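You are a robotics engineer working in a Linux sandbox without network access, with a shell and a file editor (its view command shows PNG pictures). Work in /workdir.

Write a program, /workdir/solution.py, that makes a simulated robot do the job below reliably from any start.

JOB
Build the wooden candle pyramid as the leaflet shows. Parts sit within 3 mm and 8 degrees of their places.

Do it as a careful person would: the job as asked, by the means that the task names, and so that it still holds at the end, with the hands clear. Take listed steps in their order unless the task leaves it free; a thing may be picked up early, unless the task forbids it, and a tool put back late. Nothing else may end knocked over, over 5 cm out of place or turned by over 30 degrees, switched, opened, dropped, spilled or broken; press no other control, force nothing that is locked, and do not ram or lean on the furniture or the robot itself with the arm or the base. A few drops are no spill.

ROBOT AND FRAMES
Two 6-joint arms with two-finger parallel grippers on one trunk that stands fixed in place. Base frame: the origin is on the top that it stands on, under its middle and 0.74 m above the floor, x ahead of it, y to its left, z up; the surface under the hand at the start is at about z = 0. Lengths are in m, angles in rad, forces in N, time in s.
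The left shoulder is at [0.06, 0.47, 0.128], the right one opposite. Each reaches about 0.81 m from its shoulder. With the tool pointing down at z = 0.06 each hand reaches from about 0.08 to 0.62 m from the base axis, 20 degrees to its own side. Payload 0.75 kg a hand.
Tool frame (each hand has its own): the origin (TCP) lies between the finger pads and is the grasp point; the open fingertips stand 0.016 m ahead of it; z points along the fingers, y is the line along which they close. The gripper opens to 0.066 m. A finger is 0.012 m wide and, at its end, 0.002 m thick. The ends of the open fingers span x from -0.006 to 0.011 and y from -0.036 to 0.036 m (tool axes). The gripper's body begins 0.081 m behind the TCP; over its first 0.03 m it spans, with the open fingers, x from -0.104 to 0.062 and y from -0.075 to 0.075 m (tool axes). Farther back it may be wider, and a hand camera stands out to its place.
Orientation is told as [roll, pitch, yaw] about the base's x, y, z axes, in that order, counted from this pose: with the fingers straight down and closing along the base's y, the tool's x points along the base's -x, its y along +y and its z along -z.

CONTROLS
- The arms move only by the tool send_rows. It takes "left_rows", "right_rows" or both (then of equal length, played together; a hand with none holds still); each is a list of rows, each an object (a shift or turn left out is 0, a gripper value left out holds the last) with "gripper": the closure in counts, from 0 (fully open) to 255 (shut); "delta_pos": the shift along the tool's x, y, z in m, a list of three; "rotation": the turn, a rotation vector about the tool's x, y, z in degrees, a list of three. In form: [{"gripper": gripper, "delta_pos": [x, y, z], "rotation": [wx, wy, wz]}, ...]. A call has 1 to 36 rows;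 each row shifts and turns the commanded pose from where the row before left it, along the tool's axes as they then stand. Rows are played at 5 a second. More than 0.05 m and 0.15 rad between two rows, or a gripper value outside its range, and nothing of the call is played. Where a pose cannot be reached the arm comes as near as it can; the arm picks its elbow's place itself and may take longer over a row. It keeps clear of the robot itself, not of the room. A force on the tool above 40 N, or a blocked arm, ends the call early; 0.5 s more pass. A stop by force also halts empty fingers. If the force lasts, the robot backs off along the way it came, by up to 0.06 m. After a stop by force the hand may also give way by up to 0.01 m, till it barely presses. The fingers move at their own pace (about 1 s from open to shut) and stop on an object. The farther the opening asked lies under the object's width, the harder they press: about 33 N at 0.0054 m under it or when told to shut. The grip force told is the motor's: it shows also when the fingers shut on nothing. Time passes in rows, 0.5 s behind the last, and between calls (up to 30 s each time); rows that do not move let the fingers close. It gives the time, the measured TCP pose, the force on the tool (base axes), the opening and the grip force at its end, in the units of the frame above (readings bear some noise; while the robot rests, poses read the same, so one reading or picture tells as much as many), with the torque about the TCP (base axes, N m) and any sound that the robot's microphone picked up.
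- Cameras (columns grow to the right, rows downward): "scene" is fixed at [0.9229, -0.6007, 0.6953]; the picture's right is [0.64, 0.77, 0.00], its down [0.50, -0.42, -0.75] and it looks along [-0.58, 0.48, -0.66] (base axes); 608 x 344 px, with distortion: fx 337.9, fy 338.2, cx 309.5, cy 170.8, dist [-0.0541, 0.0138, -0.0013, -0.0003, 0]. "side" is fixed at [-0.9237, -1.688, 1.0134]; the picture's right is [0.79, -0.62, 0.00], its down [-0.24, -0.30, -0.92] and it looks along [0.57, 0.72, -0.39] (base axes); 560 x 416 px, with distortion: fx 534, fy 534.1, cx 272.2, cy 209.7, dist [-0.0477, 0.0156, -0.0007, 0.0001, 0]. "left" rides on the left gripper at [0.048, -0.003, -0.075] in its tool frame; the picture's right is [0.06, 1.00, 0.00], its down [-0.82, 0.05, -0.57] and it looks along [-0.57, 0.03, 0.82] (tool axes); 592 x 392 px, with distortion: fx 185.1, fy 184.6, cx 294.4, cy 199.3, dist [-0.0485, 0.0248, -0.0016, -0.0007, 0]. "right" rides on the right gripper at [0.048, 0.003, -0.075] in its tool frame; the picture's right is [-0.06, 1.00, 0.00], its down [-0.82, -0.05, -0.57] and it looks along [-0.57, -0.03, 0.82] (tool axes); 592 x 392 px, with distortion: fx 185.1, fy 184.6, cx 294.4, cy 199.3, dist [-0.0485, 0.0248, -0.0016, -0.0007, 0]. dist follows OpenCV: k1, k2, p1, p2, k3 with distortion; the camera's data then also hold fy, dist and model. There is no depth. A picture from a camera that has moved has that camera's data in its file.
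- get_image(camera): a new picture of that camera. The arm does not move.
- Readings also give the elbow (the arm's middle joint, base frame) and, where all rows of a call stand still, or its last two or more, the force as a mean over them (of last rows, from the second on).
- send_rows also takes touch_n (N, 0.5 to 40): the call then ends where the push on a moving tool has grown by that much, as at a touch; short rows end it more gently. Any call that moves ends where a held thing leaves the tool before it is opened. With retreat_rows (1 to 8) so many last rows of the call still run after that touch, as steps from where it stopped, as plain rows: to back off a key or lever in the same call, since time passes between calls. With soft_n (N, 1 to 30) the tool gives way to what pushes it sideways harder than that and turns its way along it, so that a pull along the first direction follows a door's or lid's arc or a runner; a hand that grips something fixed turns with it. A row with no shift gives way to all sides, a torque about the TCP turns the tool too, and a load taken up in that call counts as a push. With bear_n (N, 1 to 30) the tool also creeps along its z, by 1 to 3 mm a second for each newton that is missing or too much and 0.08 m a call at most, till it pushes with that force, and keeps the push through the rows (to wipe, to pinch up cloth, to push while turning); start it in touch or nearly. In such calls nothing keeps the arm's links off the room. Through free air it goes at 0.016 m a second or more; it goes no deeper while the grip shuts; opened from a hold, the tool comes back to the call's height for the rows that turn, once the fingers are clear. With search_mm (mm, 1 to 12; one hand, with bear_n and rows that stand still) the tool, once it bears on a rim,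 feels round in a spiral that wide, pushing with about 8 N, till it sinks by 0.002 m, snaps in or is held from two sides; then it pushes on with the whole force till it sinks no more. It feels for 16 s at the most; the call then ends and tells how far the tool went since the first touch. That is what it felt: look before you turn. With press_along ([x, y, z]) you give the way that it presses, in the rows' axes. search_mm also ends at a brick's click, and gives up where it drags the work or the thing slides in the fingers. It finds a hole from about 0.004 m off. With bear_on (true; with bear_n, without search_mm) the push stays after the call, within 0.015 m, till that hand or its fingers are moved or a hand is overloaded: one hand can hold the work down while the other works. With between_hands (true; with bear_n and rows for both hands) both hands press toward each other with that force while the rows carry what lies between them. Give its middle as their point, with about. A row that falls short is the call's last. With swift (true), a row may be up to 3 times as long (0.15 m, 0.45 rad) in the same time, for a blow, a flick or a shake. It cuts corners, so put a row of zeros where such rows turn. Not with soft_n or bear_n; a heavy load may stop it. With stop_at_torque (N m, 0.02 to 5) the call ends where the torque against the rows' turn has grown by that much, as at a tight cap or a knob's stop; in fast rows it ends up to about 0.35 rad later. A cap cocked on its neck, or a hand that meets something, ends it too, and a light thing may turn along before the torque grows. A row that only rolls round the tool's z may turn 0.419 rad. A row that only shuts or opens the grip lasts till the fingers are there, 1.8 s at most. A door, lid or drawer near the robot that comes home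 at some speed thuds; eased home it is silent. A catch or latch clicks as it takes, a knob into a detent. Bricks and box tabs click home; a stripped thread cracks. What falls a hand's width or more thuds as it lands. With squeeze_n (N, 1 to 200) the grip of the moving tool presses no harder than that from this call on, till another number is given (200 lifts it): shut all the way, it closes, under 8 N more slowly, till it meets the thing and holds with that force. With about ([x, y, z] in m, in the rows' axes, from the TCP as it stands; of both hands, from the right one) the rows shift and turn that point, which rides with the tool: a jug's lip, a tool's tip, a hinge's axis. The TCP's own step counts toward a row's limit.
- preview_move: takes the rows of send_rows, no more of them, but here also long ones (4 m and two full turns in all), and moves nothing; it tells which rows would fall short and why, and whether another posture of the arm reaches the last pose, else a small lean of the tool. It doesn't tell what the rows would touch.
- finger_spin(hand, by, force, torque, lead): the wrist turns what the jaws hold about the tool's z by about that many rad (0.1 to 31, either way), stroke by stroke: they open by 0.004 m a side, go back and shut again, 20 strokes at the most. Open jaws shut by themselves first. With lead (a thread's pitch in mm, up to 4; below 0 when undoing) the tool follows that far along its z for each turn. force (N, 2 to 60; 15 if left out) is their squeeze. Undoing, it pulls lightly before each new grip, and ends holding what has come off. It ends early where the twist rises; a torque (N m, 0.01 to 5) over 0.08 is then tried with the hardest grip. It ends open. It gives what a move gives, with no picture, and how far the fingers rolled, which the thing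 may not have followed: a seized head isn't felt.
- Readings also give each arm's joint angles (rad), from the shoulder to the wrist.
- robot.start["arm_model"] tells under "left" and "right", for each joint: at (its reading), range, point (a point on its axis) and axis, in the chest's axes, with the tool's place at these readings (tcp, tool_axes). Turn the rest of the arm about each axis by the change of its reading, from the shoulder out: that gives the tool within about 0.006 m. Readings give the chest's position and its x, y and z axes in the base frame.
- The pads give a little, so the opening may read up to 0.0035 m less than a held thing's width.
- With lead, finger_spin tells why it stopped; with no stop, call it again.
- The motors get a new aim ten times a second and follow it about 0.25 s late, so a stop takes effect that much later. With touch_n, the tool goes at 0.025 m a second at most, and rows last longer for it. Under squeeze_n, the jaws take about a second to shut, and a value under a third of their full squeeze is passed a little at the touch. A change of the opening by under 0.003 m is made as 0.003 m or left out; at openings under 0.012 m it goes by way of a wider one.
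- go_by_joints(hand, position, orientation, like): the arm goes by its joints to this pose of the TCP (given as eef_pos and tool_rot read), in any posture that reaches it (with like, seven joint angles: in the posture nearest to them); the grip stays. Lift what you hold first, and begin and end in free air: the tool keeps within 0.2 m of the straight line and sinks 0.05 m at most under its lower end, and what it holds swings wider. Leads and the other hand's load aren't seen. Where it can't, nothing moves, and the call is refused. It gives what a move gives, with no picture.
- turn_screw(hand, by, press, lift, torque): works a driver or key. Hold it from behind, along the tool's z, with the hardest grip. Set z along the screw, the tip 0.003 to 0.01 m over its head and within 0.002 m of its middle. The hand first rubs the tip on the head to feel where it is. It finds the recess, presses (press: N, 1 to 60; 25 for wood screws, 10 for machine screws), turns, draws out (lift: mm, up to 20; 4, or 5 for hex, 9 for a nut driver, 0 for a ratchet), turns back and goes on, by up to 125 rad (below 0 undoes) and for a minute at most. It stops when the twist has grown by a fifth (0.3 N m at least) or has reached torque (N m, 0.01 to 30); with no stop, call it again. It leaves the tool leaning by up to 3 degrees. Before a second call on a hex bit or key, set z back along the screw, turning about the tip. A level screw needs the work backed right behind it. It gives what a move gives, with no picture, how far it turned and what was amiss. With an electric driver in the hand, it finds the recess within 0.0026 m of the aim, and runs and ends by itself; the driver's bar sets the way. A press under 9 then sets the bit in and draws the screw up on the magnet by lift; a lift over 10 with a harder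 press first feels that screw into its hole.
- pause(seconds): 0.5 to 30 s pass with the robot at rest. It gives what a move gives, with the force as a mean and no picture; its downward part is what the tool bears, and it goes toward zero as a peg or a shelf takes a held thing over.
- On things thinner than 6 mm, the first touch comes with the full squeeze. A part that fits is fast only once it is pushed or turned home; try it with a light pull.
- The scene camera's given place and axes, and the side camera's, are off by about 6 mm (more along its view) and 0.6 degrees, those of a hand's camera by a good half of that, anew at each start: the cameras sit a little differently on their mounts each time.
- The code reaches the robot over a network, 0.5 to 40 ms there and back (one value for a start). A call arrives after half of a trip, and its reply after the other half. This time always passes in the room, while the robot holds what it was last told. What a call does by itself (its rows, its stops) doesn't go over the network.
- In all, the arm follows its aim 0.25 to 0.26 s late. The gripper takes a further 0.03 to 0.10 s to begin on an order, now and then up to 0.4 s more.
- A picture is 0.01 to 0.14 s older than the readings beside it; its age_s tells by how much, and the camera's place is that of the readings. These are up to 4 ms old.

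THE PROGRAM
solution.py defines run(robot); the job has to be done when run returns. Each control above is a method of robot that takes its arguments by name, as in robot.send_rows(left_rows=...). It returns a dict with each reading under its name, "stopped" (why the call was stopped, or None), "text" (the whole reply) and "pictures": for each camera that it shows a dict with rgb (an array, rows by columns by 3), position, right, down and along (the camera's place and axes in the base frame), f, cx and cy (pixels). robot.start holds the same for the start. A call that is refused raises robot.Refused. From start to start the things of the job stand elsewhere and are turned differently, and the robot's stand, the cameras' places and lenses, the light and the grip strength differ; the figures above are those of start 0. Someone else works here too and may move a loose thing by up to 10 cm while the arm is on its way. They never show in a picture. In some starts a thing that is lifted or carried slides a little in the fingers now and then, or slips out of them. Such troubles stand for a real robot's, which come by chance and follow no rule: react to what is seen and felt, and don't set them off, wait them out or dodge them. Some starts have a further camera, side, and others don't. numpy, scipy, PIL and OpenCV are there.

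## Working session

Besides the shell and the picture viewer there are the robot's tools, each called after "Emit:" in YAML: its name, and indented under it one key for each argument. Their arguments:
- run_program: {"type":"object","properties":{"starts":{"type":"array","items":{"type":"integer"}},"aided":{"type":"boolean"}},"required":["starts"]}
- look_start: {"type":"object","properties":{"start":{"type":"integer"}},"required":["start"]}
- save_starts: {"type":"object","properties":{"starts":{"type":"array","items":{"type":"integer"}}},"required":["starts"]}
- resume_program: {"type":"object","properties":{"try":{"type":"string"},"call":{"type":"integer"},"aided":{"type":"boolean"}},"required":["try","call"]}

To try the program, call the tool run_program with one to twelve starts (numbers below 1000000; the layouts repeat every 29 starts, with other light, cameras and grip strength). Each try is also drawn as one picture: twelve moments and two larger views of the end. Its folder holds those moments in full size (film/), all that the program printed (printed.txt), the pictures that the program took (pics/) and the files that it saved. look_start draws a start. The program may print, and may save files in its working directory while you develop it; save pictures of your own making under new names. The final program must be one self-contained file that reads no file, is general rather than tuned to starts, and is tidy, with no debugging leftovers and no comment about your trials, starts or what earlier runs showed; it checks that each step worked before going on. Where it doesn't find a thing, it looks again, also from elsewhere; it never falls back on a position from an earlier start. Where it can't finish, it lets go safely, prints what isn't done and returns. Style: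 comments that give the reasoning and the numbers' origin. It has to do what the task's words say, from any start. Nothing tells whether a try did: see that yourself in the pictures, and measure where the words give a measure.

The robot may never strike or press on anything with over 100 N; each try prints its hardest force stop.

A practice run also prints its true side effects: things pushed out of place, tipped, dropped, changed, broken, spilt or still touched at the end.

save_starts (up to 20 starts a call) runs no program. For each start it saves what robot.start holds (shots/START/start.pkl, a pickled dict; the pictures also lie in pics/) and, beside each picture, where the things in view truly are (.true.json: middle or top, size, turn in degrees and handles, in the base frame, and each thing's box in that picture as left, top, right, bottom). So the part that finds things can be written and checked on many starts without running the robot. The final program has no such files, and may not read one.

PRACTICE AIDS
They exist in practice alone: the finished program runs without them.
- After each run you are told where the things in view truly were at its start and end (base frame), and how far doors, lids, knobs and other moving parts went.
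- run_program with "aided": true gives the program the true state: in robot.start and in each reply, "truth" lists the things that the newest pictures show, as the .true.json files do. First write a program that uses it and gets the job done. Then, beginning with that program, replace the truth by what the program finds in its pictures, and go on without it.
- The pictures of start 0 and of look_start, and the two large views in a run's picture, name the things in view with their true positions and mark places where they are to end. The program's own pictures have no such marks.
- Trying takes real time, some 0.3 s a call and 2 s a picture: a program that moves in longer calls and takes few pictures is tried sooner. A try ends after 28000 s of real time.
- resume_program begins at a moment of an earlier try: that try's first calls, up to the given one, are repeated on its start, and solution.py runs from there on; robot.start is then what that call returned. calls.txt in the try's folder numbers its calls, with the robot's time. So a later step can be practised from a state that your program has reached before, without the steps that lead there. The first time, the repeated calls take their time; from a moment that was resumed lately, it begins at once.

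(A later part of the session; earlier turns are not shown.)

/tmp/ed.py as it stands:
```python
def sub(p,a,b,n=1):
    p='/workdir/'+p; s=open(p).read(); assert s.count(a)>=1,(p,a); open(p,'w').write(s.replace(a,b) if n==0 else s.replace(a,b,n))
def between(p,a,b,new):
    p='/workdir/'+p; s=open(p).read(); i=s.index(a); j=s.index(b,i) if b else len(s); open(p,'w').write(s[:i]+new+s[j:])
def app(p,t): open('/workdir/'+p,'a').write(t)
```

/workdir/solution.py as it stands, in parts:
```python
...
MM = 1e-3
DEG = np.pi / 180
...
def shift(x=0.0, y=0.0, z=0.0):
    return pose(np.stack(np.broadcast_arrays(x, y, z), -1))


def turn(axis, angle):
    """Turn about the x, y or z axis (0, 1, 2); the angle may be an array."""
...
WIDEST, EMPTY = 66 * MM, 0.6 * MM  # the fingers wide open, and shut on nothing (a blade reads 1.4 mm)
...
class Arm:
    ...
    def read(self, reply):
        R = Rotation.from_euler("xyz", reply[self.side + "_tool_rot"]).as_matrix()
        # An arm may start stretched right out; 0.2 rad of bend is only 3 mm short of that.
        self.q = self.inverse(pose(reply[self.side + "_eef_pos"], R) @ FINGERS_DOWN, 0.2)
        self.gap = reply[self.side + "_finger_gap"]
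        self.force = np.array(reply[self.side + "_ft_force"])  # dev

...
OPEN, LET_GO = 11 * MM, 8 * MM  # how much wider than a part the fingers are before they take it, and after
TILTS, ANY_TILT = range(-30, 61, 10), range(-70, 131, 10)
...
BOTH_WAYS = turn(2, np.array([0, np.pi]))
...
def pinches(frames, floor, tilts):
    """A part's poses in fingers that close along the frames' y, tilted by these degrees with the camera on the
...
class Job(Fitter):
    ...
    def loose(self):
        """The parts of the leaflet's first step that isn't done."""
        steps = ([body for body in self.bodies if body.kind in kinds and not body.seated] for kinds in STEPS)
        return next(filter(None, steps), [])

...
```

```bash
cd /workdir && cat > /tmp/e2.py <<'E'
exec(open('/tmp/ed.py').read())
between('src/55_take.py', "            # Gripped, a vane would work loose.", "        else:\n            (G, widths, cost, _), handles", '''            # Gripped, a vane would work loose. It is pushed along between fingers that stand 2.5 mm off its blade's
            # edges, where that is widest: 95 mm from the axis. The hand's height wanders by up to 6 mm on the way
            # round, so the fingertips reach twice as far past the blade.
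            G, cost = pinches(shift(73.8 * MM, 0, 8.1 * MM) @ turn(0, 28.5 * DEG) @ BOTH_WAYS, -12, TILTS)
            # The hub lags by that gap (1.7 degrees) and by the vane's play in its slot (2.7). On a short way back, the
            # other finger sets the vane straight again. Either push leaves the pitched blade about 0.7 more clockwise.
            ends = angle + (np.sign(angle) * np.array([1.7 + 2.7, -1.7]) + [0.7, 1.4]) * DEG
            width, gap = WIDEST - OPEN, 44.8 * MM
''')
E
python3 /tmp/e2.py && ./save ctx12c && ./final && wc -l solution.py && sed -n 1,45p solution.py && grep -n "def put_down" -A38 solution.py && awk 'length>135' solution.py | wc -l; grep -nE "note\(|checkpoint|open\(|pickle|# dev|start [0-9]|\.pkl" solution.py
```

```text
undefined set() lines 2510 longest 135 over 140: 0
2510 solution.py
"""Builds the wooden candle pyramid with two soft arms and their hand cameras.

The readings are some degrees off, and the holes leave under a millimetre. So each thing is modelled as a solid whose
edges are fitted to the pictures. The arms are calibrated on the pyramid's base, and each part is then measured against
its seat by both cameras: before it goes in, on its way down, and after the fingers have let go. Whatever is not where
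it was is sought anew, and the work goes on from the first step of the leaflet that isn't done.

Lengths are in m and angles in rad, unless mm or degrees are named."""
import functools
import itertools
import os

for _pool in ("OPENBLAS_NUM_THREADS", "OMP_NUM_THREADS"):
    os.environ.setdefault(_pool, "1")  # the matrices here are small; threads only cost time

import cv2
import numpy as np
from scipy.spatial import ConvexHull, cKDTree
from scipy.spatial.transform import Rotation

cv2.setNumThreads(1)
MM = 1e-3
DEG = np.pi / 180
UP = np.array([0.0, 0.0, 1.0])


class Trouble(Exception):
    """A step did not work out; the message says which."""


class Lost(Trouble):
    """A thing has been moved or has slipped from the fingers."""

    def __init__(self, body):
        super().__init__(f"the {body.kind} is not where it was")
        self.body = body


SETBACKS = (Trouble, ValueError, LookupError, cv2.error)  # poor views can also make a fit fail; a new go draws others


# ---------------------------------------------------------------------------- poses (4 x 4)

def pose(p=(0, 0, 0), R=np.eye(3)):
    p, R = np.asarray(p, float), np.asarray(R, float)
1993:    def put_down(self, arm, seat=None):
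1994-        """Set what the arm holds down on the bare table, upright if it can stand and the arm can do that, and
1995-        if possible so that it can be taken from there to the seat."""
1996-        body, count, spots = arm.held, 600, []
1997-        self.rest(arm.other)
1998-        arm.local, held = np.eye(4), body.own
1999-        solids, skin = self.solids(arm, (body, arm.other)), SLIM[body.shape]
2000-        steady = rests(body.kind)[:2] * (body.kind != "star") + [resting(body.kind, up) for up in FALLEN[body.kind]]
2001-        # Where the hold allows none of these, the part is set down as low as it can be, and left to tip over.
2002-        shaky = [resting(body.kind, -(turn(1, degrees * DEG) @ held)[2, :3]) for degrees in range(-60, 61, 20)]
2003-        for k, rest in enumerate(steady + sorted(shaky, key=lambda T: apply(T, body.shape.middle)[2])):
2004-            if spots and k >= len(steady):
2005-                break
2006-            high = 0.5 * MM + 6 * MM * RANDOM.random(count) ** 4  # fingers that reach under it need room
2007-            yaw, roll = turn(2, RANDOM.uniform(-np.pi, np.pi, (2, count)))
2008-            T = shift(*RANDOM.uniform((0.1, -0.35), (0.45, 0.35), (count, 2)).T, high) @ yaw @ rest
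2009-            T = T @ roll if body.kind in ROUND else T
2010-            cost = self.costs(arm, T @ inv(held), arm.width + LET_GO, 40 * MM, solids) + high / MM
2011-            cost[least_distance(apply(T, skin), np.full(len(skin), 25 * MM), solids, False) < 4 * MM] = np.inf
2012-            spots += list(T[np.argsort(cost)[:min(6, np.isfinite(cost).sum())]])
2013-
2014-        def handy(T):
2015-            body.holder, body.own = None, T
2016-            way = self.choose(body, seat)
2017-            body.holder, body.own = arm, held
2018-            return way is not None
2019-
2020-        for T in itertools.chain(filter(handy, spots if seat else []), spots):
2021-            if self.travel(arm, arm.joints(shift(z=40 * MM) @ T @ inv(held))):
2022-                arm.sync()
2023-                arm.settle(T @ inv(held), MM, 4 * MM)
2024-                body.attach()
2025-                return self.release(arm, arm.width + LET_GO)
2026-        raise Trouble(f"there is no place to put the {body.kind} down")
2027-
2028-    def turn_wheel(self, wheel, angle, within=12 * DEG):
2029-        """Turn the turntable or the hub, stroke by stroke, as far as a free hand can."""
2030-        goal = wheel.own @ turn(2, angle)
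2031-        for _ in range(5):
0
```

Emit:
run_program:
  starts: [177,178,179,180,181,182,183,184,185,186]

```text
start 177: the program ran to its end; ended at 2140 s after 1139 calls; force stops 0; side effects: none; picture: runs/053_start177/film.png
truly, at the start (base frame, m): pyramid base middle [0.367, 0.025, 0.016], turned -92.0 degrees; wooden pillar middle [0.47, 0.38, 0.069], turned -90.0 degrees; red candle middle [0.41, 0.38, 0.043], turned -90.0 degrees; wooden pillar middle [0.47, 0.32, 0.069], turned -90.0 degrees; red candle middle [0.41, 0.32, 0.043], turned -90.0 degrees; wooden pillar middle [0.47, 0.26, 0.069], turned -90.0 degrees; red candle middle [0.41, 0.26, 0.043], turned -90.0 degrees; pyramid turntable middle [0.189, 0.23, 0.075], turned 34.0 degrees; little fir tree middle [0.219, 0.035, 0.026], turned -9.0 degrees; little snowman middle [0.099, 0.331, 0.026], turned 155.0 degrees; little bell middle [0.185, 0.101, 0.024], turned -26.0 degrees; three-armed yoke middle [0.301, -0.185, 0.007], turned -90.0 degrees; vane hub middle [0.474, -0.469, 0.024], turned 16.0 degrees; wooden vane middle [0.086, -0.086, 0.011], turned -131.0 degrees; wooden vane middle [0.121, -0.174, 0.011], turned -171.0 degrees; wooden vane middle [0.539, -0.277, 0.011], turned -56.0 degrees
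truly, at the end (base frame, m): pyramid base middle [0.367, 0.025, 0.016], turned -92.0 degrees; wooden pillar middle [0.335, 0.085, 0.079], turned -137.0 degrees; red candle middle [0.283, 0.028, 0.053], turned -77.0 degrees; wooden pillar middle [0.33, -0.033, 0.079], turned -167.0 degrees; red candle middle [0.406, -0.049, 0.053], turned -92.0 degrees; wooden pillar middle [0.434, 0.022, 0.079], turned -108.0 degrees; red candle middle [0.411, 0.094, 0.053], turned 87.0 degrees; pyramid turntable middle [0.366, 0.025, 0.093], turned 29.0 degrees; little fir tree middle [0.381, -0.002, 0.06], turned 145.0 degrees; little snowman middle [0.382, 0.05, 0.06], turned -86.0 degrees; little bell middle [0.336, 0.024, 0.058], turned -163.0 degrees; three-armed yoke middle [0.383, 0.024, 0.131], turned -92.0 degrees; vane hub middle [0.366, 0.024, 0.176], turned 28.0 degrees; wooden vane middle [0.42, 0.053, 0.189], turned 28.0 degrees; wooden vane middle [0.418, -0.008, 0.189], turned -32.0 degrees; wooden vane middle [0.314, 0.057, 0.189], turned 148.0 degrees
Trying again: the hub is not where it was.
Trying again: the fingers missed the vane.
The pyramid is built.

start 178: the program ran to its end; ended at 1941 s after 1071 calls; force stops 0; side effects: none; picture: runs/053_start178/film.png
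truly, at the start (base frame, m): pyramid base middle [0.19, 0.027, 0.016], turned -101.0 degrees; wooden pillar middle [0.407, 0.387, 0.069], turned -78.0 degrees; red candle middle [0.349, 0.375, 0.043], turned -78.0 degrees; wooden pillar middle [0.42, 0.329, 0.069], turned -78.0 degrees; red candle middle [0.362, 0.316, 0.043], turned -78.0 degrees; wooden pillar middle [0.433, 0.27, 0.069], turned -78.0 degrees; red candle middle [0.374, 0.257, 0.043], turned -78.0 degrees; pyramid turntable middle [0.17, 0.251, 0.075], turned 61.0 degrees; little fir tree middle [0.191, 0.382, 0.026], turned -87.0 degrees; little snowman middle [0.193, 0.438, 0.026], turned -78.0 degrees; little bell middle [0.402, 0.013, 0.024], turned -41.0 degrees; three-armed yoke middle [0.188, -0.203, 0.007], turned 91.0 degrees; vane hub middle [0.52, -0.46, 0.024], turned 116.0 degrees; wooden vane middle [0.413, -0.077, 0.011], turned 2.0 degrees; wooden vane middle [0.279, -0.362, 0.011], turned -20.0 degrees; wooden vane middle [0.346, -0.253, 0.02], turned -2.0 degrees
truly, at the end (base frame, m): pyramid base middle [0.19, 0.027, 0.016], turned -101.0 degrees; wooden pillar middle [0.168, 0.091, 0.079], turned -129.0 degrees; red candle middle [0.245, 0.09, 0.053], turned 169.0 degrees; wooden pillar middle [0.257, 0.014, 0.079], turned -101.0 degrees; red candle middle [0.109, 0.042, 0.053], turned -101.0 degrees; wooden pillar middle [0.146, -0.025, 0.079], turned -146.0 degrees; red candle middle [0.218, -0.052, 0.053], turned -116.0 degrees; pyramid turntable middle [0.191, 0.027, 0.093], turned 21.0 degrees; little fir tree middle [0.201, -0.002, 0.06], turned -80.0 degrees; little snowman middle [0.21, 0.05, 0.06], turned -41.0 degrees; little bell middle [0.161, 0.032,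 0.058], turned -96.0 degrees; three-armed yoke middle [0.18, 0.015, 0.131], turned 139.0 degrees; vane hub middle [0.191, 0.027, 0.176], turned 79.0 degrees; wooden vane middle [0.249, 0.047, 0.189], turned 19.0 degrees; wooden vane middle [0.202, 0.087, 0.189], turned 79.0 degrees; wooden vane middle [0.133, 0.006, 0.189], turned -161.0 degrees
The pyramid is built.

start 179: the program ran to its end; ended at 2091 s after 1133 calls; force stops 0; side effects: none; picture: runs/053_start179/film.png
truly, at the start (base frame, m): pyramid base middle [0.348, -0.065, 0.016], turned -90.0 degrees; wooden pillar middle [0.457, 0.273, 0.069], turned -97.0 degrees; red candle middle [0.397, 0.28, 0.043], turned -97.0 degrees; wooden pillar middle [0.45, 0.214, 0.069], turned -97.0 degrees; red candle middle [0.39, 0.221, 0.043], turned -97.0 degrees; wooden pillar middle [0.443, 0.154, 0.069], turned -97.0 degrees; red candle middle [0.384, 0.161, 0.043], turned -97.0 degrees; pyramid turntable middle [0.148, 0.072, 0.075], turned 42.0 degrees; little fir tree middle [0.254, 0.177, 0.026], turned 96.0 degrees; little snowman middle [0.343, 0.384, 0.026], turned 174.0 degrees; little bell middle [0.169, 0.301, 0.024], turned -70.0 degrees; three-armed yoke middle [0.218, -0.282, 0.007], turned 77.0 degrees; vane hub middle [0.232, -0.432, 0.024], turned 62.0 degrees; wooden vane middle [0.452, -0.214, 0.026], turned -1.0 degrees; wooden vane middle [0.451, -0.264, 0.026], turned -1.0 degrees; wooden vane middle [0.458, -0.388, 0.011], turned -108.0 degrees
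truly, at the end (base frame, m): pyramid base middle [0.348, -0.065, 0.016], turned -90.0 degrees; wooden pillar middle [0.314, -0.123, 0.079], turned -45.0 degrees; red candle middle [0.39, -0.137, 0.053], turned -136.0 degrees; wooden pillar middle [0.416, -0.065, 0.079], turned -90.0 degrees; red candle middle [0.266, -0.064, 0.053], turned -105.0 degrees; wooden pillar middle [0.315, -0.006, 0.079], turned -120.0 degrees; red candle middle [0.391, 0.007, 0.053], turned -120.0 degrees; pyramid turntable middle [0.348, -0.065, 0.093], turned 30.0 degrees; little fir tree middle [0.363, -0.091, 0.06], turned 109.0 degrees; little snowman middle [0.363, -0.038, 0.06], turned 157.0 degrees; little bell middle [0.318, -0.065, 0.058], turned -175.0 degrees; three-armed yoke middle [0.34, -0.051, 0.131], turned 29.0 degrees; vane hub middle [0.348, -0.065, 0.176], turned -30.0 degrees; wooden vane middle [0.401, -0.035, 0.189], turned 30.0 degrees; wooden vane middle [0.401, -0.096, 0.189], turned -30.0 degrees; wooden vane middle [0.348, -0.126, 0.189], turned -90.0 degrees
Trying again: the vane is not where it was.
The pyramid is built.

start 180: the program ran to its end; ended at 1869 s after 1044 calls; force stops 0; side effects: none; picture: runs/053_start180/film.png
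truly, at the start (base frame, m): pyramid base middle [0.211, 0.02, 0.016], turned -89.0 degrees; wooden pillar middle [0.35, 0.366, 0.069], turned -90.0 degrees; red candle middle [0.29, 0.365, 0.043], turned -90.0 degrees; wooden pillar middle [0.35, 0.306, 0.069], turned -90.0 degrees; red candle middle [0.29, 0.305, 0.043], turned -90.0 degrees; wooden pillar middle [0.351, 0.246, 0.069], turned -90.0 degrees; red candle middle [0.291, 0.245, 0.043], turned -90.0 degrees; pyramid turntable middle [0.173, 0.339, 0.075], turned 161.0 degrees; little fir tree middle [0.479, 0.352, 0.026], turned 30.0 degrees; little snowman middle [0.045, 0.313, 0.026], turned 119.0 degrees; little bell middle [0.456, 0.483, 0.024], turned 126.0 degrees; three-armed yoke middle [0.202, -0.23, 0.007], turned -92.0 degrees; vane hub middle [0.042, -0.298, 0.024], turned 170.0 degrees; wooden vane middle [0.347, -0.123, 0.026], turned 1.0 degrees; wooden vane middle [0.334, -0.248, 0.027], turned 126.0 degrees; wooden vane middle [0.453, -0.211, 0.011], turned 65.0 degrees
truly, at the end (base frame, m): pyramid base middle [0.211, 0.02, 0.016], turned -89.0 degrees; wooden pillar middle [0.176, 0.078, 0.079], turned -149.0 degrees; red candle middle [0.251, 0.092, 0.053], turned -119.0 degrees; wooden pillar middle [0.28, 0.021, 0.079], turned -164.0 degrees; red candle middle [0.128, 0.018, 0.053], turned -89.0 degrees; wooden pillar middle [0.179, -0.04, 0.079], turned -134.0 degrees; red candle middle [0.254, -0.051, 0.053], turned -104.0 degrees; pyramid turntable middle [0.211, 0.02, 0.093], turned 151.0 degrees; little fir tree middle [0.227, -0.006, 0.06], turned -73.0 degrees; little snowman middle [0.226, 0.046, 0.06], turned -165.0 degrees; little bell middle [0.181, 0.02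, 0.058], turned -6.0 degrees; three-armed yoke middle [0.203, 0.033, 0.131], turned 31.0 degrees; vane hub middle [0.211, 0.02, 0.176], turned 33.0 degrees; wooden vane middle [0.159, -0.013, 0.189], turned -147.0 degrees; wooden vane middle [0.215, -0.042, 0.189], turned -86.0 degrees; wooden vane middle [0.157, 0.048, 0.189], turned 153.0 degrees
Trying again: the turntable is not where it was.
The pyramid is built.

start 181: the program ran to its end; ended at 1956 s after 1052 calls; force stops 0; side effects: none; picture: runs/053_start181/film.png
truly, at the start (base frame, m): pyramid base middle [0.257, 0.036, 0.016], turned -88.0 degrees; wooden pillar middle [0.345, 0.39, 0.069], turned -83.0 degrees; red candle middle [0.286, 0.383, 0.043], turned -83.0 degrees; wooden pillar middle [0.352, 0.33, 0.069], turned -83.0 degrees; red candle middle [0.293, 0.323, 0.043], turned -83.0 degrees; wooden pillar middle [0.359, 0.271, 0.069], turned -83.0 degrees; red candle middle [0.3, 0.264, 0.043], turned -83.0 degrees; pyramid turntable middle [0.176, 0.347, 0.075], turned 112.0 degrees; little fir tree middle [0.457, 0.421, 0.026], turned 72.0 degrees; little snowman middle [0.393, 0.168, 0.026], turned 17.0 degrees; little bell middle [0.2, 0.439, 0.024], turned -169.0 degrees; three-armed yoke middle [0.163, -0.185, 0.007], turned -61.0 degrees; vane hub middle [0.198, -0.37, 0.024], turned 36.0 degrees; wooden vane middle [0.35, -0.125, 0.026], turned 0.0 degrees; wooden vane middle [-0.031, -0.33, 0.011], turned -69.0 degrees; wooden vane middle [0.53, -0.245, 0.011], turned 43.0 degrees
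truly, at the end (base frame, m): pyramid base middle [0.257, 0.036, 0.016], turned -88.0 degrees; wooden pillar middle [0.221, 0.093, 0.079], turned -133.0 degrees; red candle middle [0.297, 0.109, 0.053], turned -118.0 degrees; wooden pillar middle [0.325, 0.038, 0.079], turned -73.0 degrees; red candle middle [0.174, 0.032, 0.053], turned -13.0 degrees; wooden pillar middle [0.225, -0.025, 0.079], turned -133.0 degrees; red candle middle [0.301, -0.035, 0.053], turned -148.0 degrees; pyramid turntable middle [0.257, 0.036, 0.093], turned 153.0 degrees; little fir tree middle [0.273, 0.011, 0.06], turned -29.0 degrees; little snowman middle [0.271, 0.062, 0.06], turned -116.0 degrees; little bell middle [0.227, 0.034, 0.058], turned -74.0 degrees; three-armed yoke middle [0.25, 0.023, 0.131], turned 152.0 degrees; vane hub middle [0.258, 0.036, 0.176], turned -29.0 degrees; wooden vane middle [0.261, -0.025, 0.19], turned -86.0 degrees; wooden vane middle [0.31, 0.067, 0.189], turned 31.0 degrees; wooden vane middle [0.204, 0.065, 0.189], turned 151.0 degrees
Trying again: the yoke is not where it was.
Trying again: the vane is not where it was.
The pyramid is built.

start 182: the program ran to its end; ended at 2105 s after 1171 calls; force stops 0; side effects: none; picture: runs/053_start182/film.png
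truly, at the start (base frame, m): pyramid base middle [0.365, 0.017, 0.016], turned -94.0 degrees; wooden pillar middle [0.404, 0.377, 0.069], turned -85.0 degrees; red candle middle [0.344, 0.372, 0.043], turned -85.0 degrees; wooden pillar middle [0.409, 0.317, 0.069], turned -85.0 degrees; red candle middle [0.349, 0.312, 0.043], turned -85.0 degrees; wooden pillar middle [0.414, 0.258, 0.069], turned -85.0 degrees; red candle middle [0.354, 0.253, 0.043], turned -85.0 degrees; pyramid turntable middle [0.15, 0.112, 0.075], turned 94.0 degrees; little fir tree middle [0.504, 0.347, 0.026], turned -96.0 degrees; little snowman middle [0.214, 0.211, 0.026], turned -110.0 degrees; little bell middle [0.272, 0.22, 0.024], turned 121.0 degrees; three-armed yoke middle [0.3, -0.185, 0.007], turned -90.0 degrees; vane hub middle [0.288, -0.318, 0.024], turned 163.0 degrees; wooden vane middle [0.21, -0.434, 0.011], turned -177.0 degrees; wooden vane middle [0.415, -0.438, 0.011], turned 167.0 degrees; wooden vane middle [0.505, -0.24, 0.011], turned 65.0 degrees
truly, at the end (base frame, m): pyramid base middle [0.365, 0.017, 0.016], turned -94.0 degrees; wooden pillar middle [0.335, 0.078, 0.079], turned -124.0 degrees; red candle middle [0.282, 0.023, 0.053], turned -67.0 degrees; wooden pillar middle [0.326, -0.039, 0.079], turned -140.0 degrees; red candle middle [0.412, 0.085, 0.053], turned 177.0 degrees; wooden pillar middle [0.432, 0.011, 0.079], turned -80.0 degrees; red candle middle [0.4, -0.058, 0.053], turned -80.0 degrees; pyramid turntable middle [0.365, 0.016, 0.093], turned 145.0 degrees; little fir tree middle [0.377, -0.011, 0.06], turned 48.0 degrees; little snowman middle [0.382, 0.041, 0.06], turned -28.0 degrees; little bell middle [0.334, 0.019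, 0.058], turned -110.0 degrees; three-armed yoke middle [0.358, 0.031, 0.131], turned 26.0 degrees; vane hub middle [0.365, 0.016, 0.176], turned 26.0 degrees; wooden vane middle [0.36, -0.045, 0.189], turned -94.0 degrees; wooden vane middle [0.369, 0.078, 0.189], turned 86.0 degrees; wooden vane middle [0.42, 0.043, 0.189], turned 26.0 degrees
Trying again: the fingers missed the vane.
The pyramid is built.

start 183: the program ran to its end; ended at 1811 s after 1005 calls; force stops 0; side effects: none; picture: runs/053_start183/film.png
truly, at the start (base frame, m): pyramid base middle [0.265, 0.026, 0.016], turned 6.0 degrees; wooden pillar middle [0.46, 0.367, 0.069], turned -90.0 degrees; red candle middle [0.4, 0.367, 0.043], turned -90.0 degrees; wooden pillar middle [0.46, 0.307, 0.069], turned -90.0 degrees; red candle middle [0.4, 0.307, 0.043], turned -90.0 degrees; wooden pillar middle [0.461, 0.247, 0.069], turned -90.0 degrees; red candle middle [0.401, 0.247, 0.043], turned -90.0 degrees; pyramid turntable middle [0.199, 0.35, 0.075], turned -172.0 degrees; little fir tree middle [0.312, 0.407, 0.026], turned 21.0 degrees; little snowman middle [0.223, 0.184, 0.026], turned -33.0 degrees; little bell middle [0.379, 0.178, 0.024], turned -47.0 degrees; three-armed yoke middle [0.3, -0.185, 0.007], turned -90.0 degrees; vane hub middle [0.453, -0.514, 0.024], turned -55.0 degrees; wooden vane middle [0.45, -0.125, 0.026], turned 0.0 degrees; wooden vane middle [0.45, -0.175, 0.026], turned 0.0 degrees; wooden vane middle [0.414, -0.404, 0.02], turned 81.0 degrees
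truly, at the end (base frame, m): pyramid base middle [0.265, 0.025, 0.016], turned 6.0 degrees; wooden pillar middle [0.258, 0.093, 0.079], turned -144.0 degrees; red candle middle [0.189, 0.058, 0.053], turned -98.0 degrees; wooden pillar middle [0.211, -0.015, 0.079], turned -99.0 degrees; red candle middle [0.332, 0.074, 0.053], turned 156.0 degrees; wooden pillar middle [0.328, -0.002, 0.079], turned -99.0 degrees; red candle middle [0.275, -0.057, 0.053], turned -114.0 degrees; pyramid turntable middle [0.265, 0.026, 0.093], turned 126.0 degrees; little fir tree middle [0.29, 0.043, 0.06], turned 42.0 degrees; little snowman middle [0.238, 0.038, 0.06], turned 107.0 degrees; little bell middle [0.268, -0.005, 0.058], turned 1.0 degrees; three-armed yoke middle [0.28, 0.02, 0.131], turned -114.0 degrees; vane hub middle [0.265, 0.025, 0.176], turned -172.0 degrees; wooden vane middle [0.326, 0.034, 0.189], turned 8.0 degrees; wooden vane middle [0.204, 0.018, 0.189], turned -172.0 degrees; wooden vane middle [0.228, 0.074, 0.189], turned 128.0 degrees
The pyramid is built.

start 184: the program ran to its end; ended at 2115 s after 1145 calls; force stops 0; side effects: none; picture: runs/053_start184/film.png
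truly, at the start (base frame, m): pyramid base middle [0.24, 0.056, 0.016], turned -89.0 degrees; wooden pillar middle [0.43, 0.38, 0.069], turned -80.0 degrees; red candle middle [0.371, 0.369, 0.043], turned -80.0 degrees; wooden pillar middle [0.441, 0.321, 0.069], turned -80.0 degrees; red candle middle [0.382, 0.31, 0.043], turned -80.0 degrees; wooden pillar middle [0.452, 0.262, 0.069], turned -80.0 degrees; red candle middle [0.393, 0.251, 0.043], turned -80.0 degrees; pyramid turntable middle [0.223, 0.325, 0.075], turned -83.0 degrees; little fir tree middle [0.375, 0.187, 0.026], turned 174.0 degrees; little snowman middle [0.421, 0.502, 0.026], turned -140.0 degrees; little bell middle [0.449, 0.44, 0.024], turned 86.0 degrees; three-armed yoke middle [0.21, -0.35, 0.007], turned 91.0 degrees; vane hub middle [0.343, -0.38, 0.024], turned -1.0 degrees; wooden vane middle [0.174, -0.194, 0.011], turned -90.0 degrees; wooden vane middle [0.471, -0.235, 0.011], turned -101.0 degrees; wooden vane middle [0.323, -0.14, 0.011], turned 56.0 degrees
truly, at the end (base frame, m): pyramid base middle [0.24, 0.056, 0.016], turned -89.0 degrees; wooden pillar middle [0.206, 0.115, 0.079], turned -134.0 degrees; red candle middle [0.157, 0.055, 0.053], turned -59.0 degrees; wooden pillar middle [0.308, 0.057, 0.079], turned -165.0 degrees; red candle middle [0.282, -0.015, 0.053], turned -105.0 degrees; wooden pillar middle [0.206, -0.003, 0.079], turned -134.0 degrees; red candle middle [0.281, 0.128, 0.053], turned -121.0 degrees; pyramid turntable middle [0.24, 0.057, 0.093], turned -91.0 degrees; little fir tree middle [0.255, 0.03, 0.06], turned -111.0 degrees; little snowman middle [0.254, 0.082, 0.06], turned -141.0 degrees; little bell middle [0.21, 0.057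, 0.058], turned 173.0 degrees; three-armed yoke middle [0.232, 0.07, 0.131], turned 30.0 degrees; vane hub middle [0.24, 0.056, 0.176], turned -29.0 degrees; wooden vane middle [0.241, -0.005, 0.189], turned -88.0 degrees; wooden vane middle [0.186, 0.085, 0.189], turned 151.0 degrees; wooden vane middle [0.293, 0.027, 0.189], turned -29.0 degrees
Trying again: the candle won't go in.
The pyramid is built.

start 185: the program ran to its end; ended at 1999 s after 1081 calls; force stops 0; side effects: none; picture: runs/053_start185/film.png
truly, at the start (base frame, m): pyramid base middle [0.328, -0.067, 0.016], turned -91.0 degrees; wooden pillar middle [0.423, 0.288, 0.069], turned -98.0 degrees; red candle middle [0.364, 0.297, 0.043], turned -98.0 degrees; wooden pillar middle [0.414, 0.229, 0.069], turned -98.0 degrees; red candle middle [0.355, 0.238, 0.043], turned -98.0 degrees; wooden pillar middle [0.405, 0.17, 0.069], turned -98.0 degrees; red candle middle [0.346, 0.179, 0.043], turned -98.0 degrees; pyramid turntable middle [0.18, 0.153, 0.075], turned 37.0 degrees; little fir tree middle [0.323, 0.365, 0.026], turned 29.0 degrees; little snowman middle [0.133, 0.285, 0.026], turned 33.0 degrees; little bell middle [0.476, -0.087, 0.024], turned 133.0 degrees; three-armed yoke middle [0.299, -0.276, 0.007], turned -91.0 degrees; vane hub middle [0.249, -0.457, 0.024], turned 124.0 degrees; wooden vane middle [0.382, -0.628, 0.011], turned -65.0 degrees; wooden vane middle [0.12, -0.274, 0.011], turned 68.0 degrees; wooden vane middle [0.488, -0.283, 0.011], turned 13.0 degrees
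truly, at the end (base frame, m): pyramid base middle [0.328, -0.067, 0.016], turned -91.0 degrees; wooden pillar middle [0.293, -0.125, 0.079], turned -31.0 degrees; red candle middle [0.368, -0.14, 0.053], turned -151.0 degrees; wooden pillar middle [0.396, -0.068, 0.079], turned -91.0 degrees; red candle middle [0.244, -0.065, 0.053], turned -75.0 degrees; wooden pillar middle [0.294, -0.008, 0.079], turned -120.0 degrees; red candle middle [0.37, 0.005, 0.053], turned -151.0 degrees; pyramid turntable middle [0.328, -0.067, 0.093], turned 30.0 degrees; little fir tree middle [0.343, -0.093, 0.06], turned -31.0 degrees; little snowman middle [0.343, -0.042, 0.06], turned 92.0 degrees; little bell middle [0.298, -0.068, 0.058], turned 117.0 degrees; three-armed yoke middle [0.321, -0.053, 0.131], turned 29.0 degrees; vane hub middle [0.328, -0.068, 0.176], turned -31.0 degrees; wooden vane middle [0.38, -0.099, 0.189], turned -31.0 degrees; wooden vane middle [0.381, -0.038, 0.189], turned 29.0 degrees; wooden vane middle [0.275, -0.036, 0.189], turned 149.0 degrees
The pyramid is built.

start 186: the program ran to its end; ended at 2252 s after 1184 calls; force stops 0; side effects: none; picture: runs/053_start186/film.png
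truly, at the start (base frame, m): pyramid base middle [0.345, -0.079, 0.016], turned -95.0 degrees; wooden pillar middle [0.468, 0.294, 0.069], turned -91.0 degrees; red candle middle [0.408, 0.294, 0.043], turned -91.0 degrees; wooden pillar middle [0.467, 0.234, 0.069], turned -91.0 degrees; red candle middle [0.407, 0.234, 0.043], turned -91.0 degrees; wooden pillar middle [0.467, 0.174, 0.069], turned -91.0 degrees; red candle middle [0.407, 0.174, 0.043], turned -91.0 degrees; pyramid turntable middle [0.313, 0.111, 0.075], turned -80.0 degrees; little fir tree middle [0.283, 0.239, 0.026], turned -24.0 degrees; little snowman middle [0.547, 0.292, 0.026], turned 122.0 degrees; little bell middle [0.219, 0.16, 0.024], turned 130.0 degrees; three-armed yoke middle [0.301, -0.285, 0.007], turned -90.0 degrees; vane hub middle [0.127, -0.087, 0.024], turned 15.0 degrees; wooden vane middle [0.43, -0.288, 0.027], turned -124.0 degrees; wooden vane middle [0.331, -0.439, 0.011], turned -13.0 degrees; wooden vane middle [0.542, -0.474, 0.011], turned -75.0 degrees
truly, at the end (base frame, m): pyramid base middle [0.345, -0.079, 0.016], turned -95.0 degrees; wooden pillar middle [0.317, -0.017, 0.079], turned -127.0 degrees; red candle middle [0.262, -0.071, 0.053], turned -99.0 degrees; wooden pillar middle [0.306, -0.135, 0.079], turned -156.0 degrees; red candle middle [0.393, -0.011, 0.053], turned 115.0 degrees; wooden pillar middle [0.413, -0.085, 0.079], turned 160.0 degrees; red candle middle [0.38, -0.154, 0.053], turned -35.0 degrees; pyramid turntable middle [0.345, -0.079, 0.093], turned -97.0 degrees; little fir tree middle [0.357, -0.106, 0.06], turned 119.0 degrees; little snowman middle [0.363, -0.055, 0.06], turned 147.0 degrees; little bell middle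 [0.315, -0.075, 0.058], turned -85.0 degrees; three-armed yoke middle [0.36, -0.081, 0.131], turned -95.0 degrees; vane hub middle [0.345, -0.079, 0.176], turned 145.0 degrees; wooden vane middle [0.295, -0.043, 0.189], turned 145.0 degrees; wooden vane middle [0.395, -0.114, 0.189], turned -35.0 degrees; wooden vane middle [0.289, -0.104, 0.189], turned -155.0 degrees
Trying again: the bell is not where it was.
Trying again: the yoke is not where it was.
Trying again: the vane is not where it was.
Trying again: the vane is not where it was.
The pyramid is built.
```

```bash
cd /workdir && cp solution.py /workdir/final_053.py && ./ends 053 && for s in 177 178 179 180 181 182 183 184 185 186; do echo "$s: $(grep -icE 'left the tool|thud|stopped' runs/053_start$s/calls.txt) $(grep -iE 'left the tool|thud|stopped' runs/053_start$s/calls.txt | head -3 | cut -c1-120 | tr '\n' '|')"; done; ls runs/053_start186; head -3 runs/053_start186/calls.txt
```

```text
177: 0 
178: 0 
179: 0 
180: 0 
181: 0 
182: 0 
183: 0 
184: 0 
185: 0 
186: 0 
calls.txt
film
film.png
pics
printed.txt
solution.py
1 0.8 s go_by_joints
2 1.5 s go_by_joints
3 4.8 s send_rows
```

View /workdir/v/a.png

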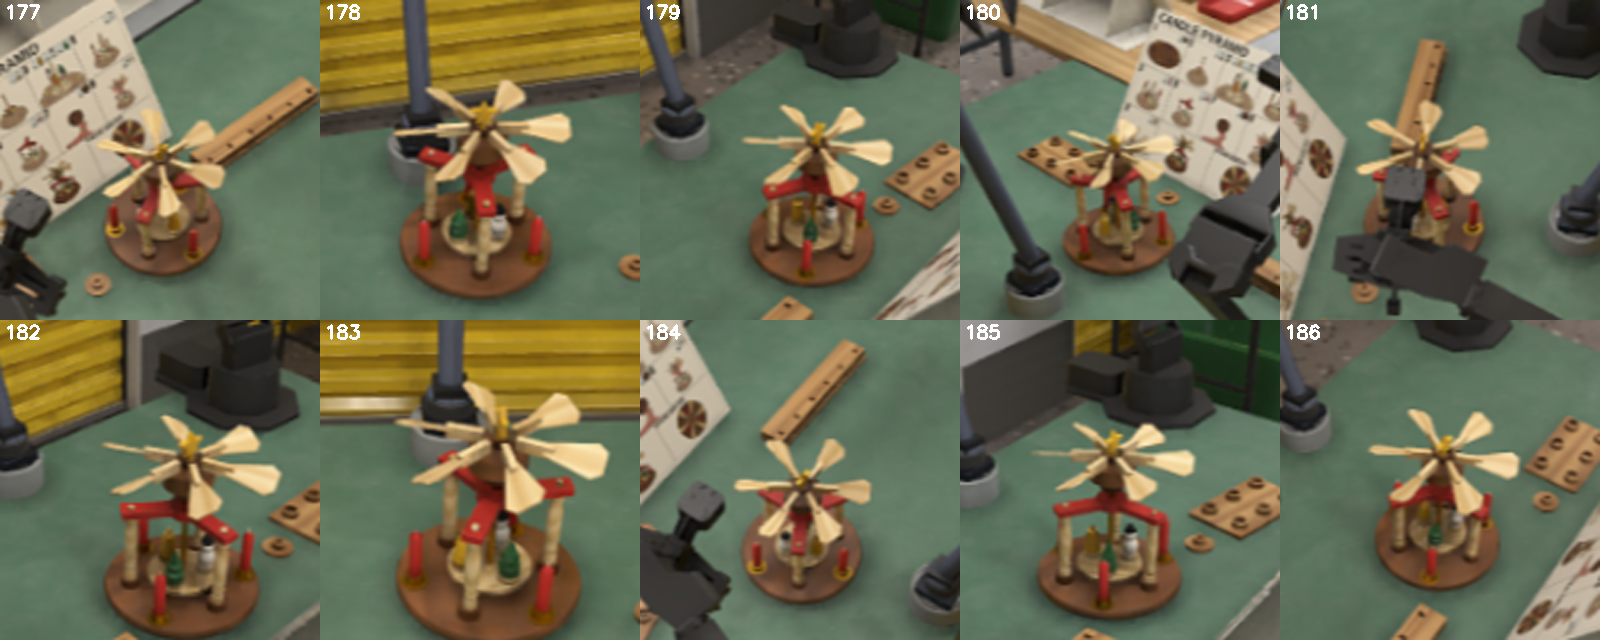

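View /workdir/runs/053_start186/film.png

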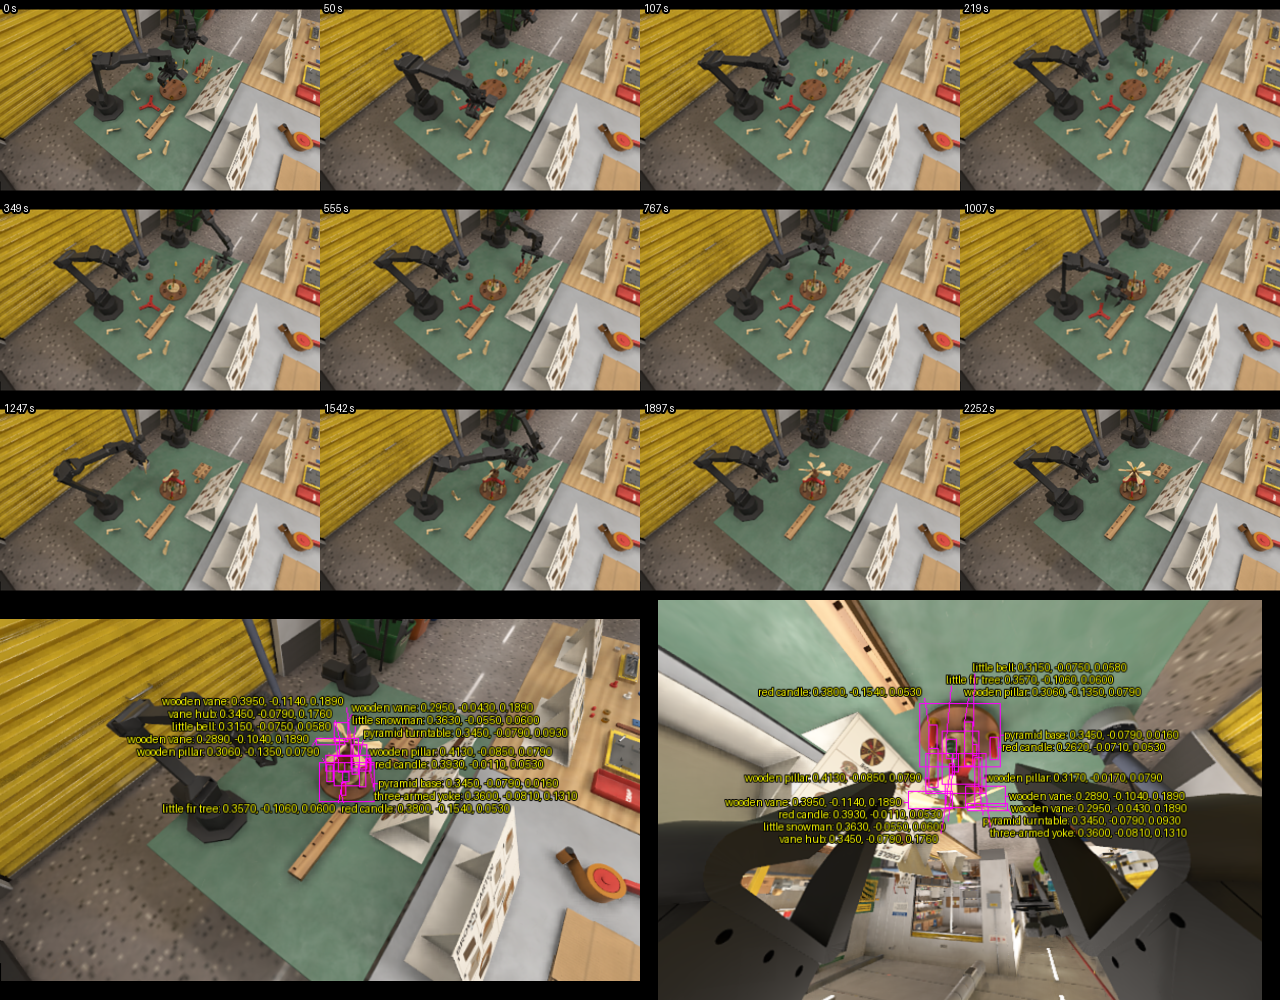

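```bash
cd /workdir && python3 - <<'E'
exec(open('/tmp/ed.py').read())
sub('src/55_take.py',"about 0.7 more clockwise","about 0.4 more clockwise")
sub('src/55_take.py',"+ [0.7, 1.4])","+ [0.4, 0.8])")
E
./cfg x 0 99
```

```text
(no output)
```

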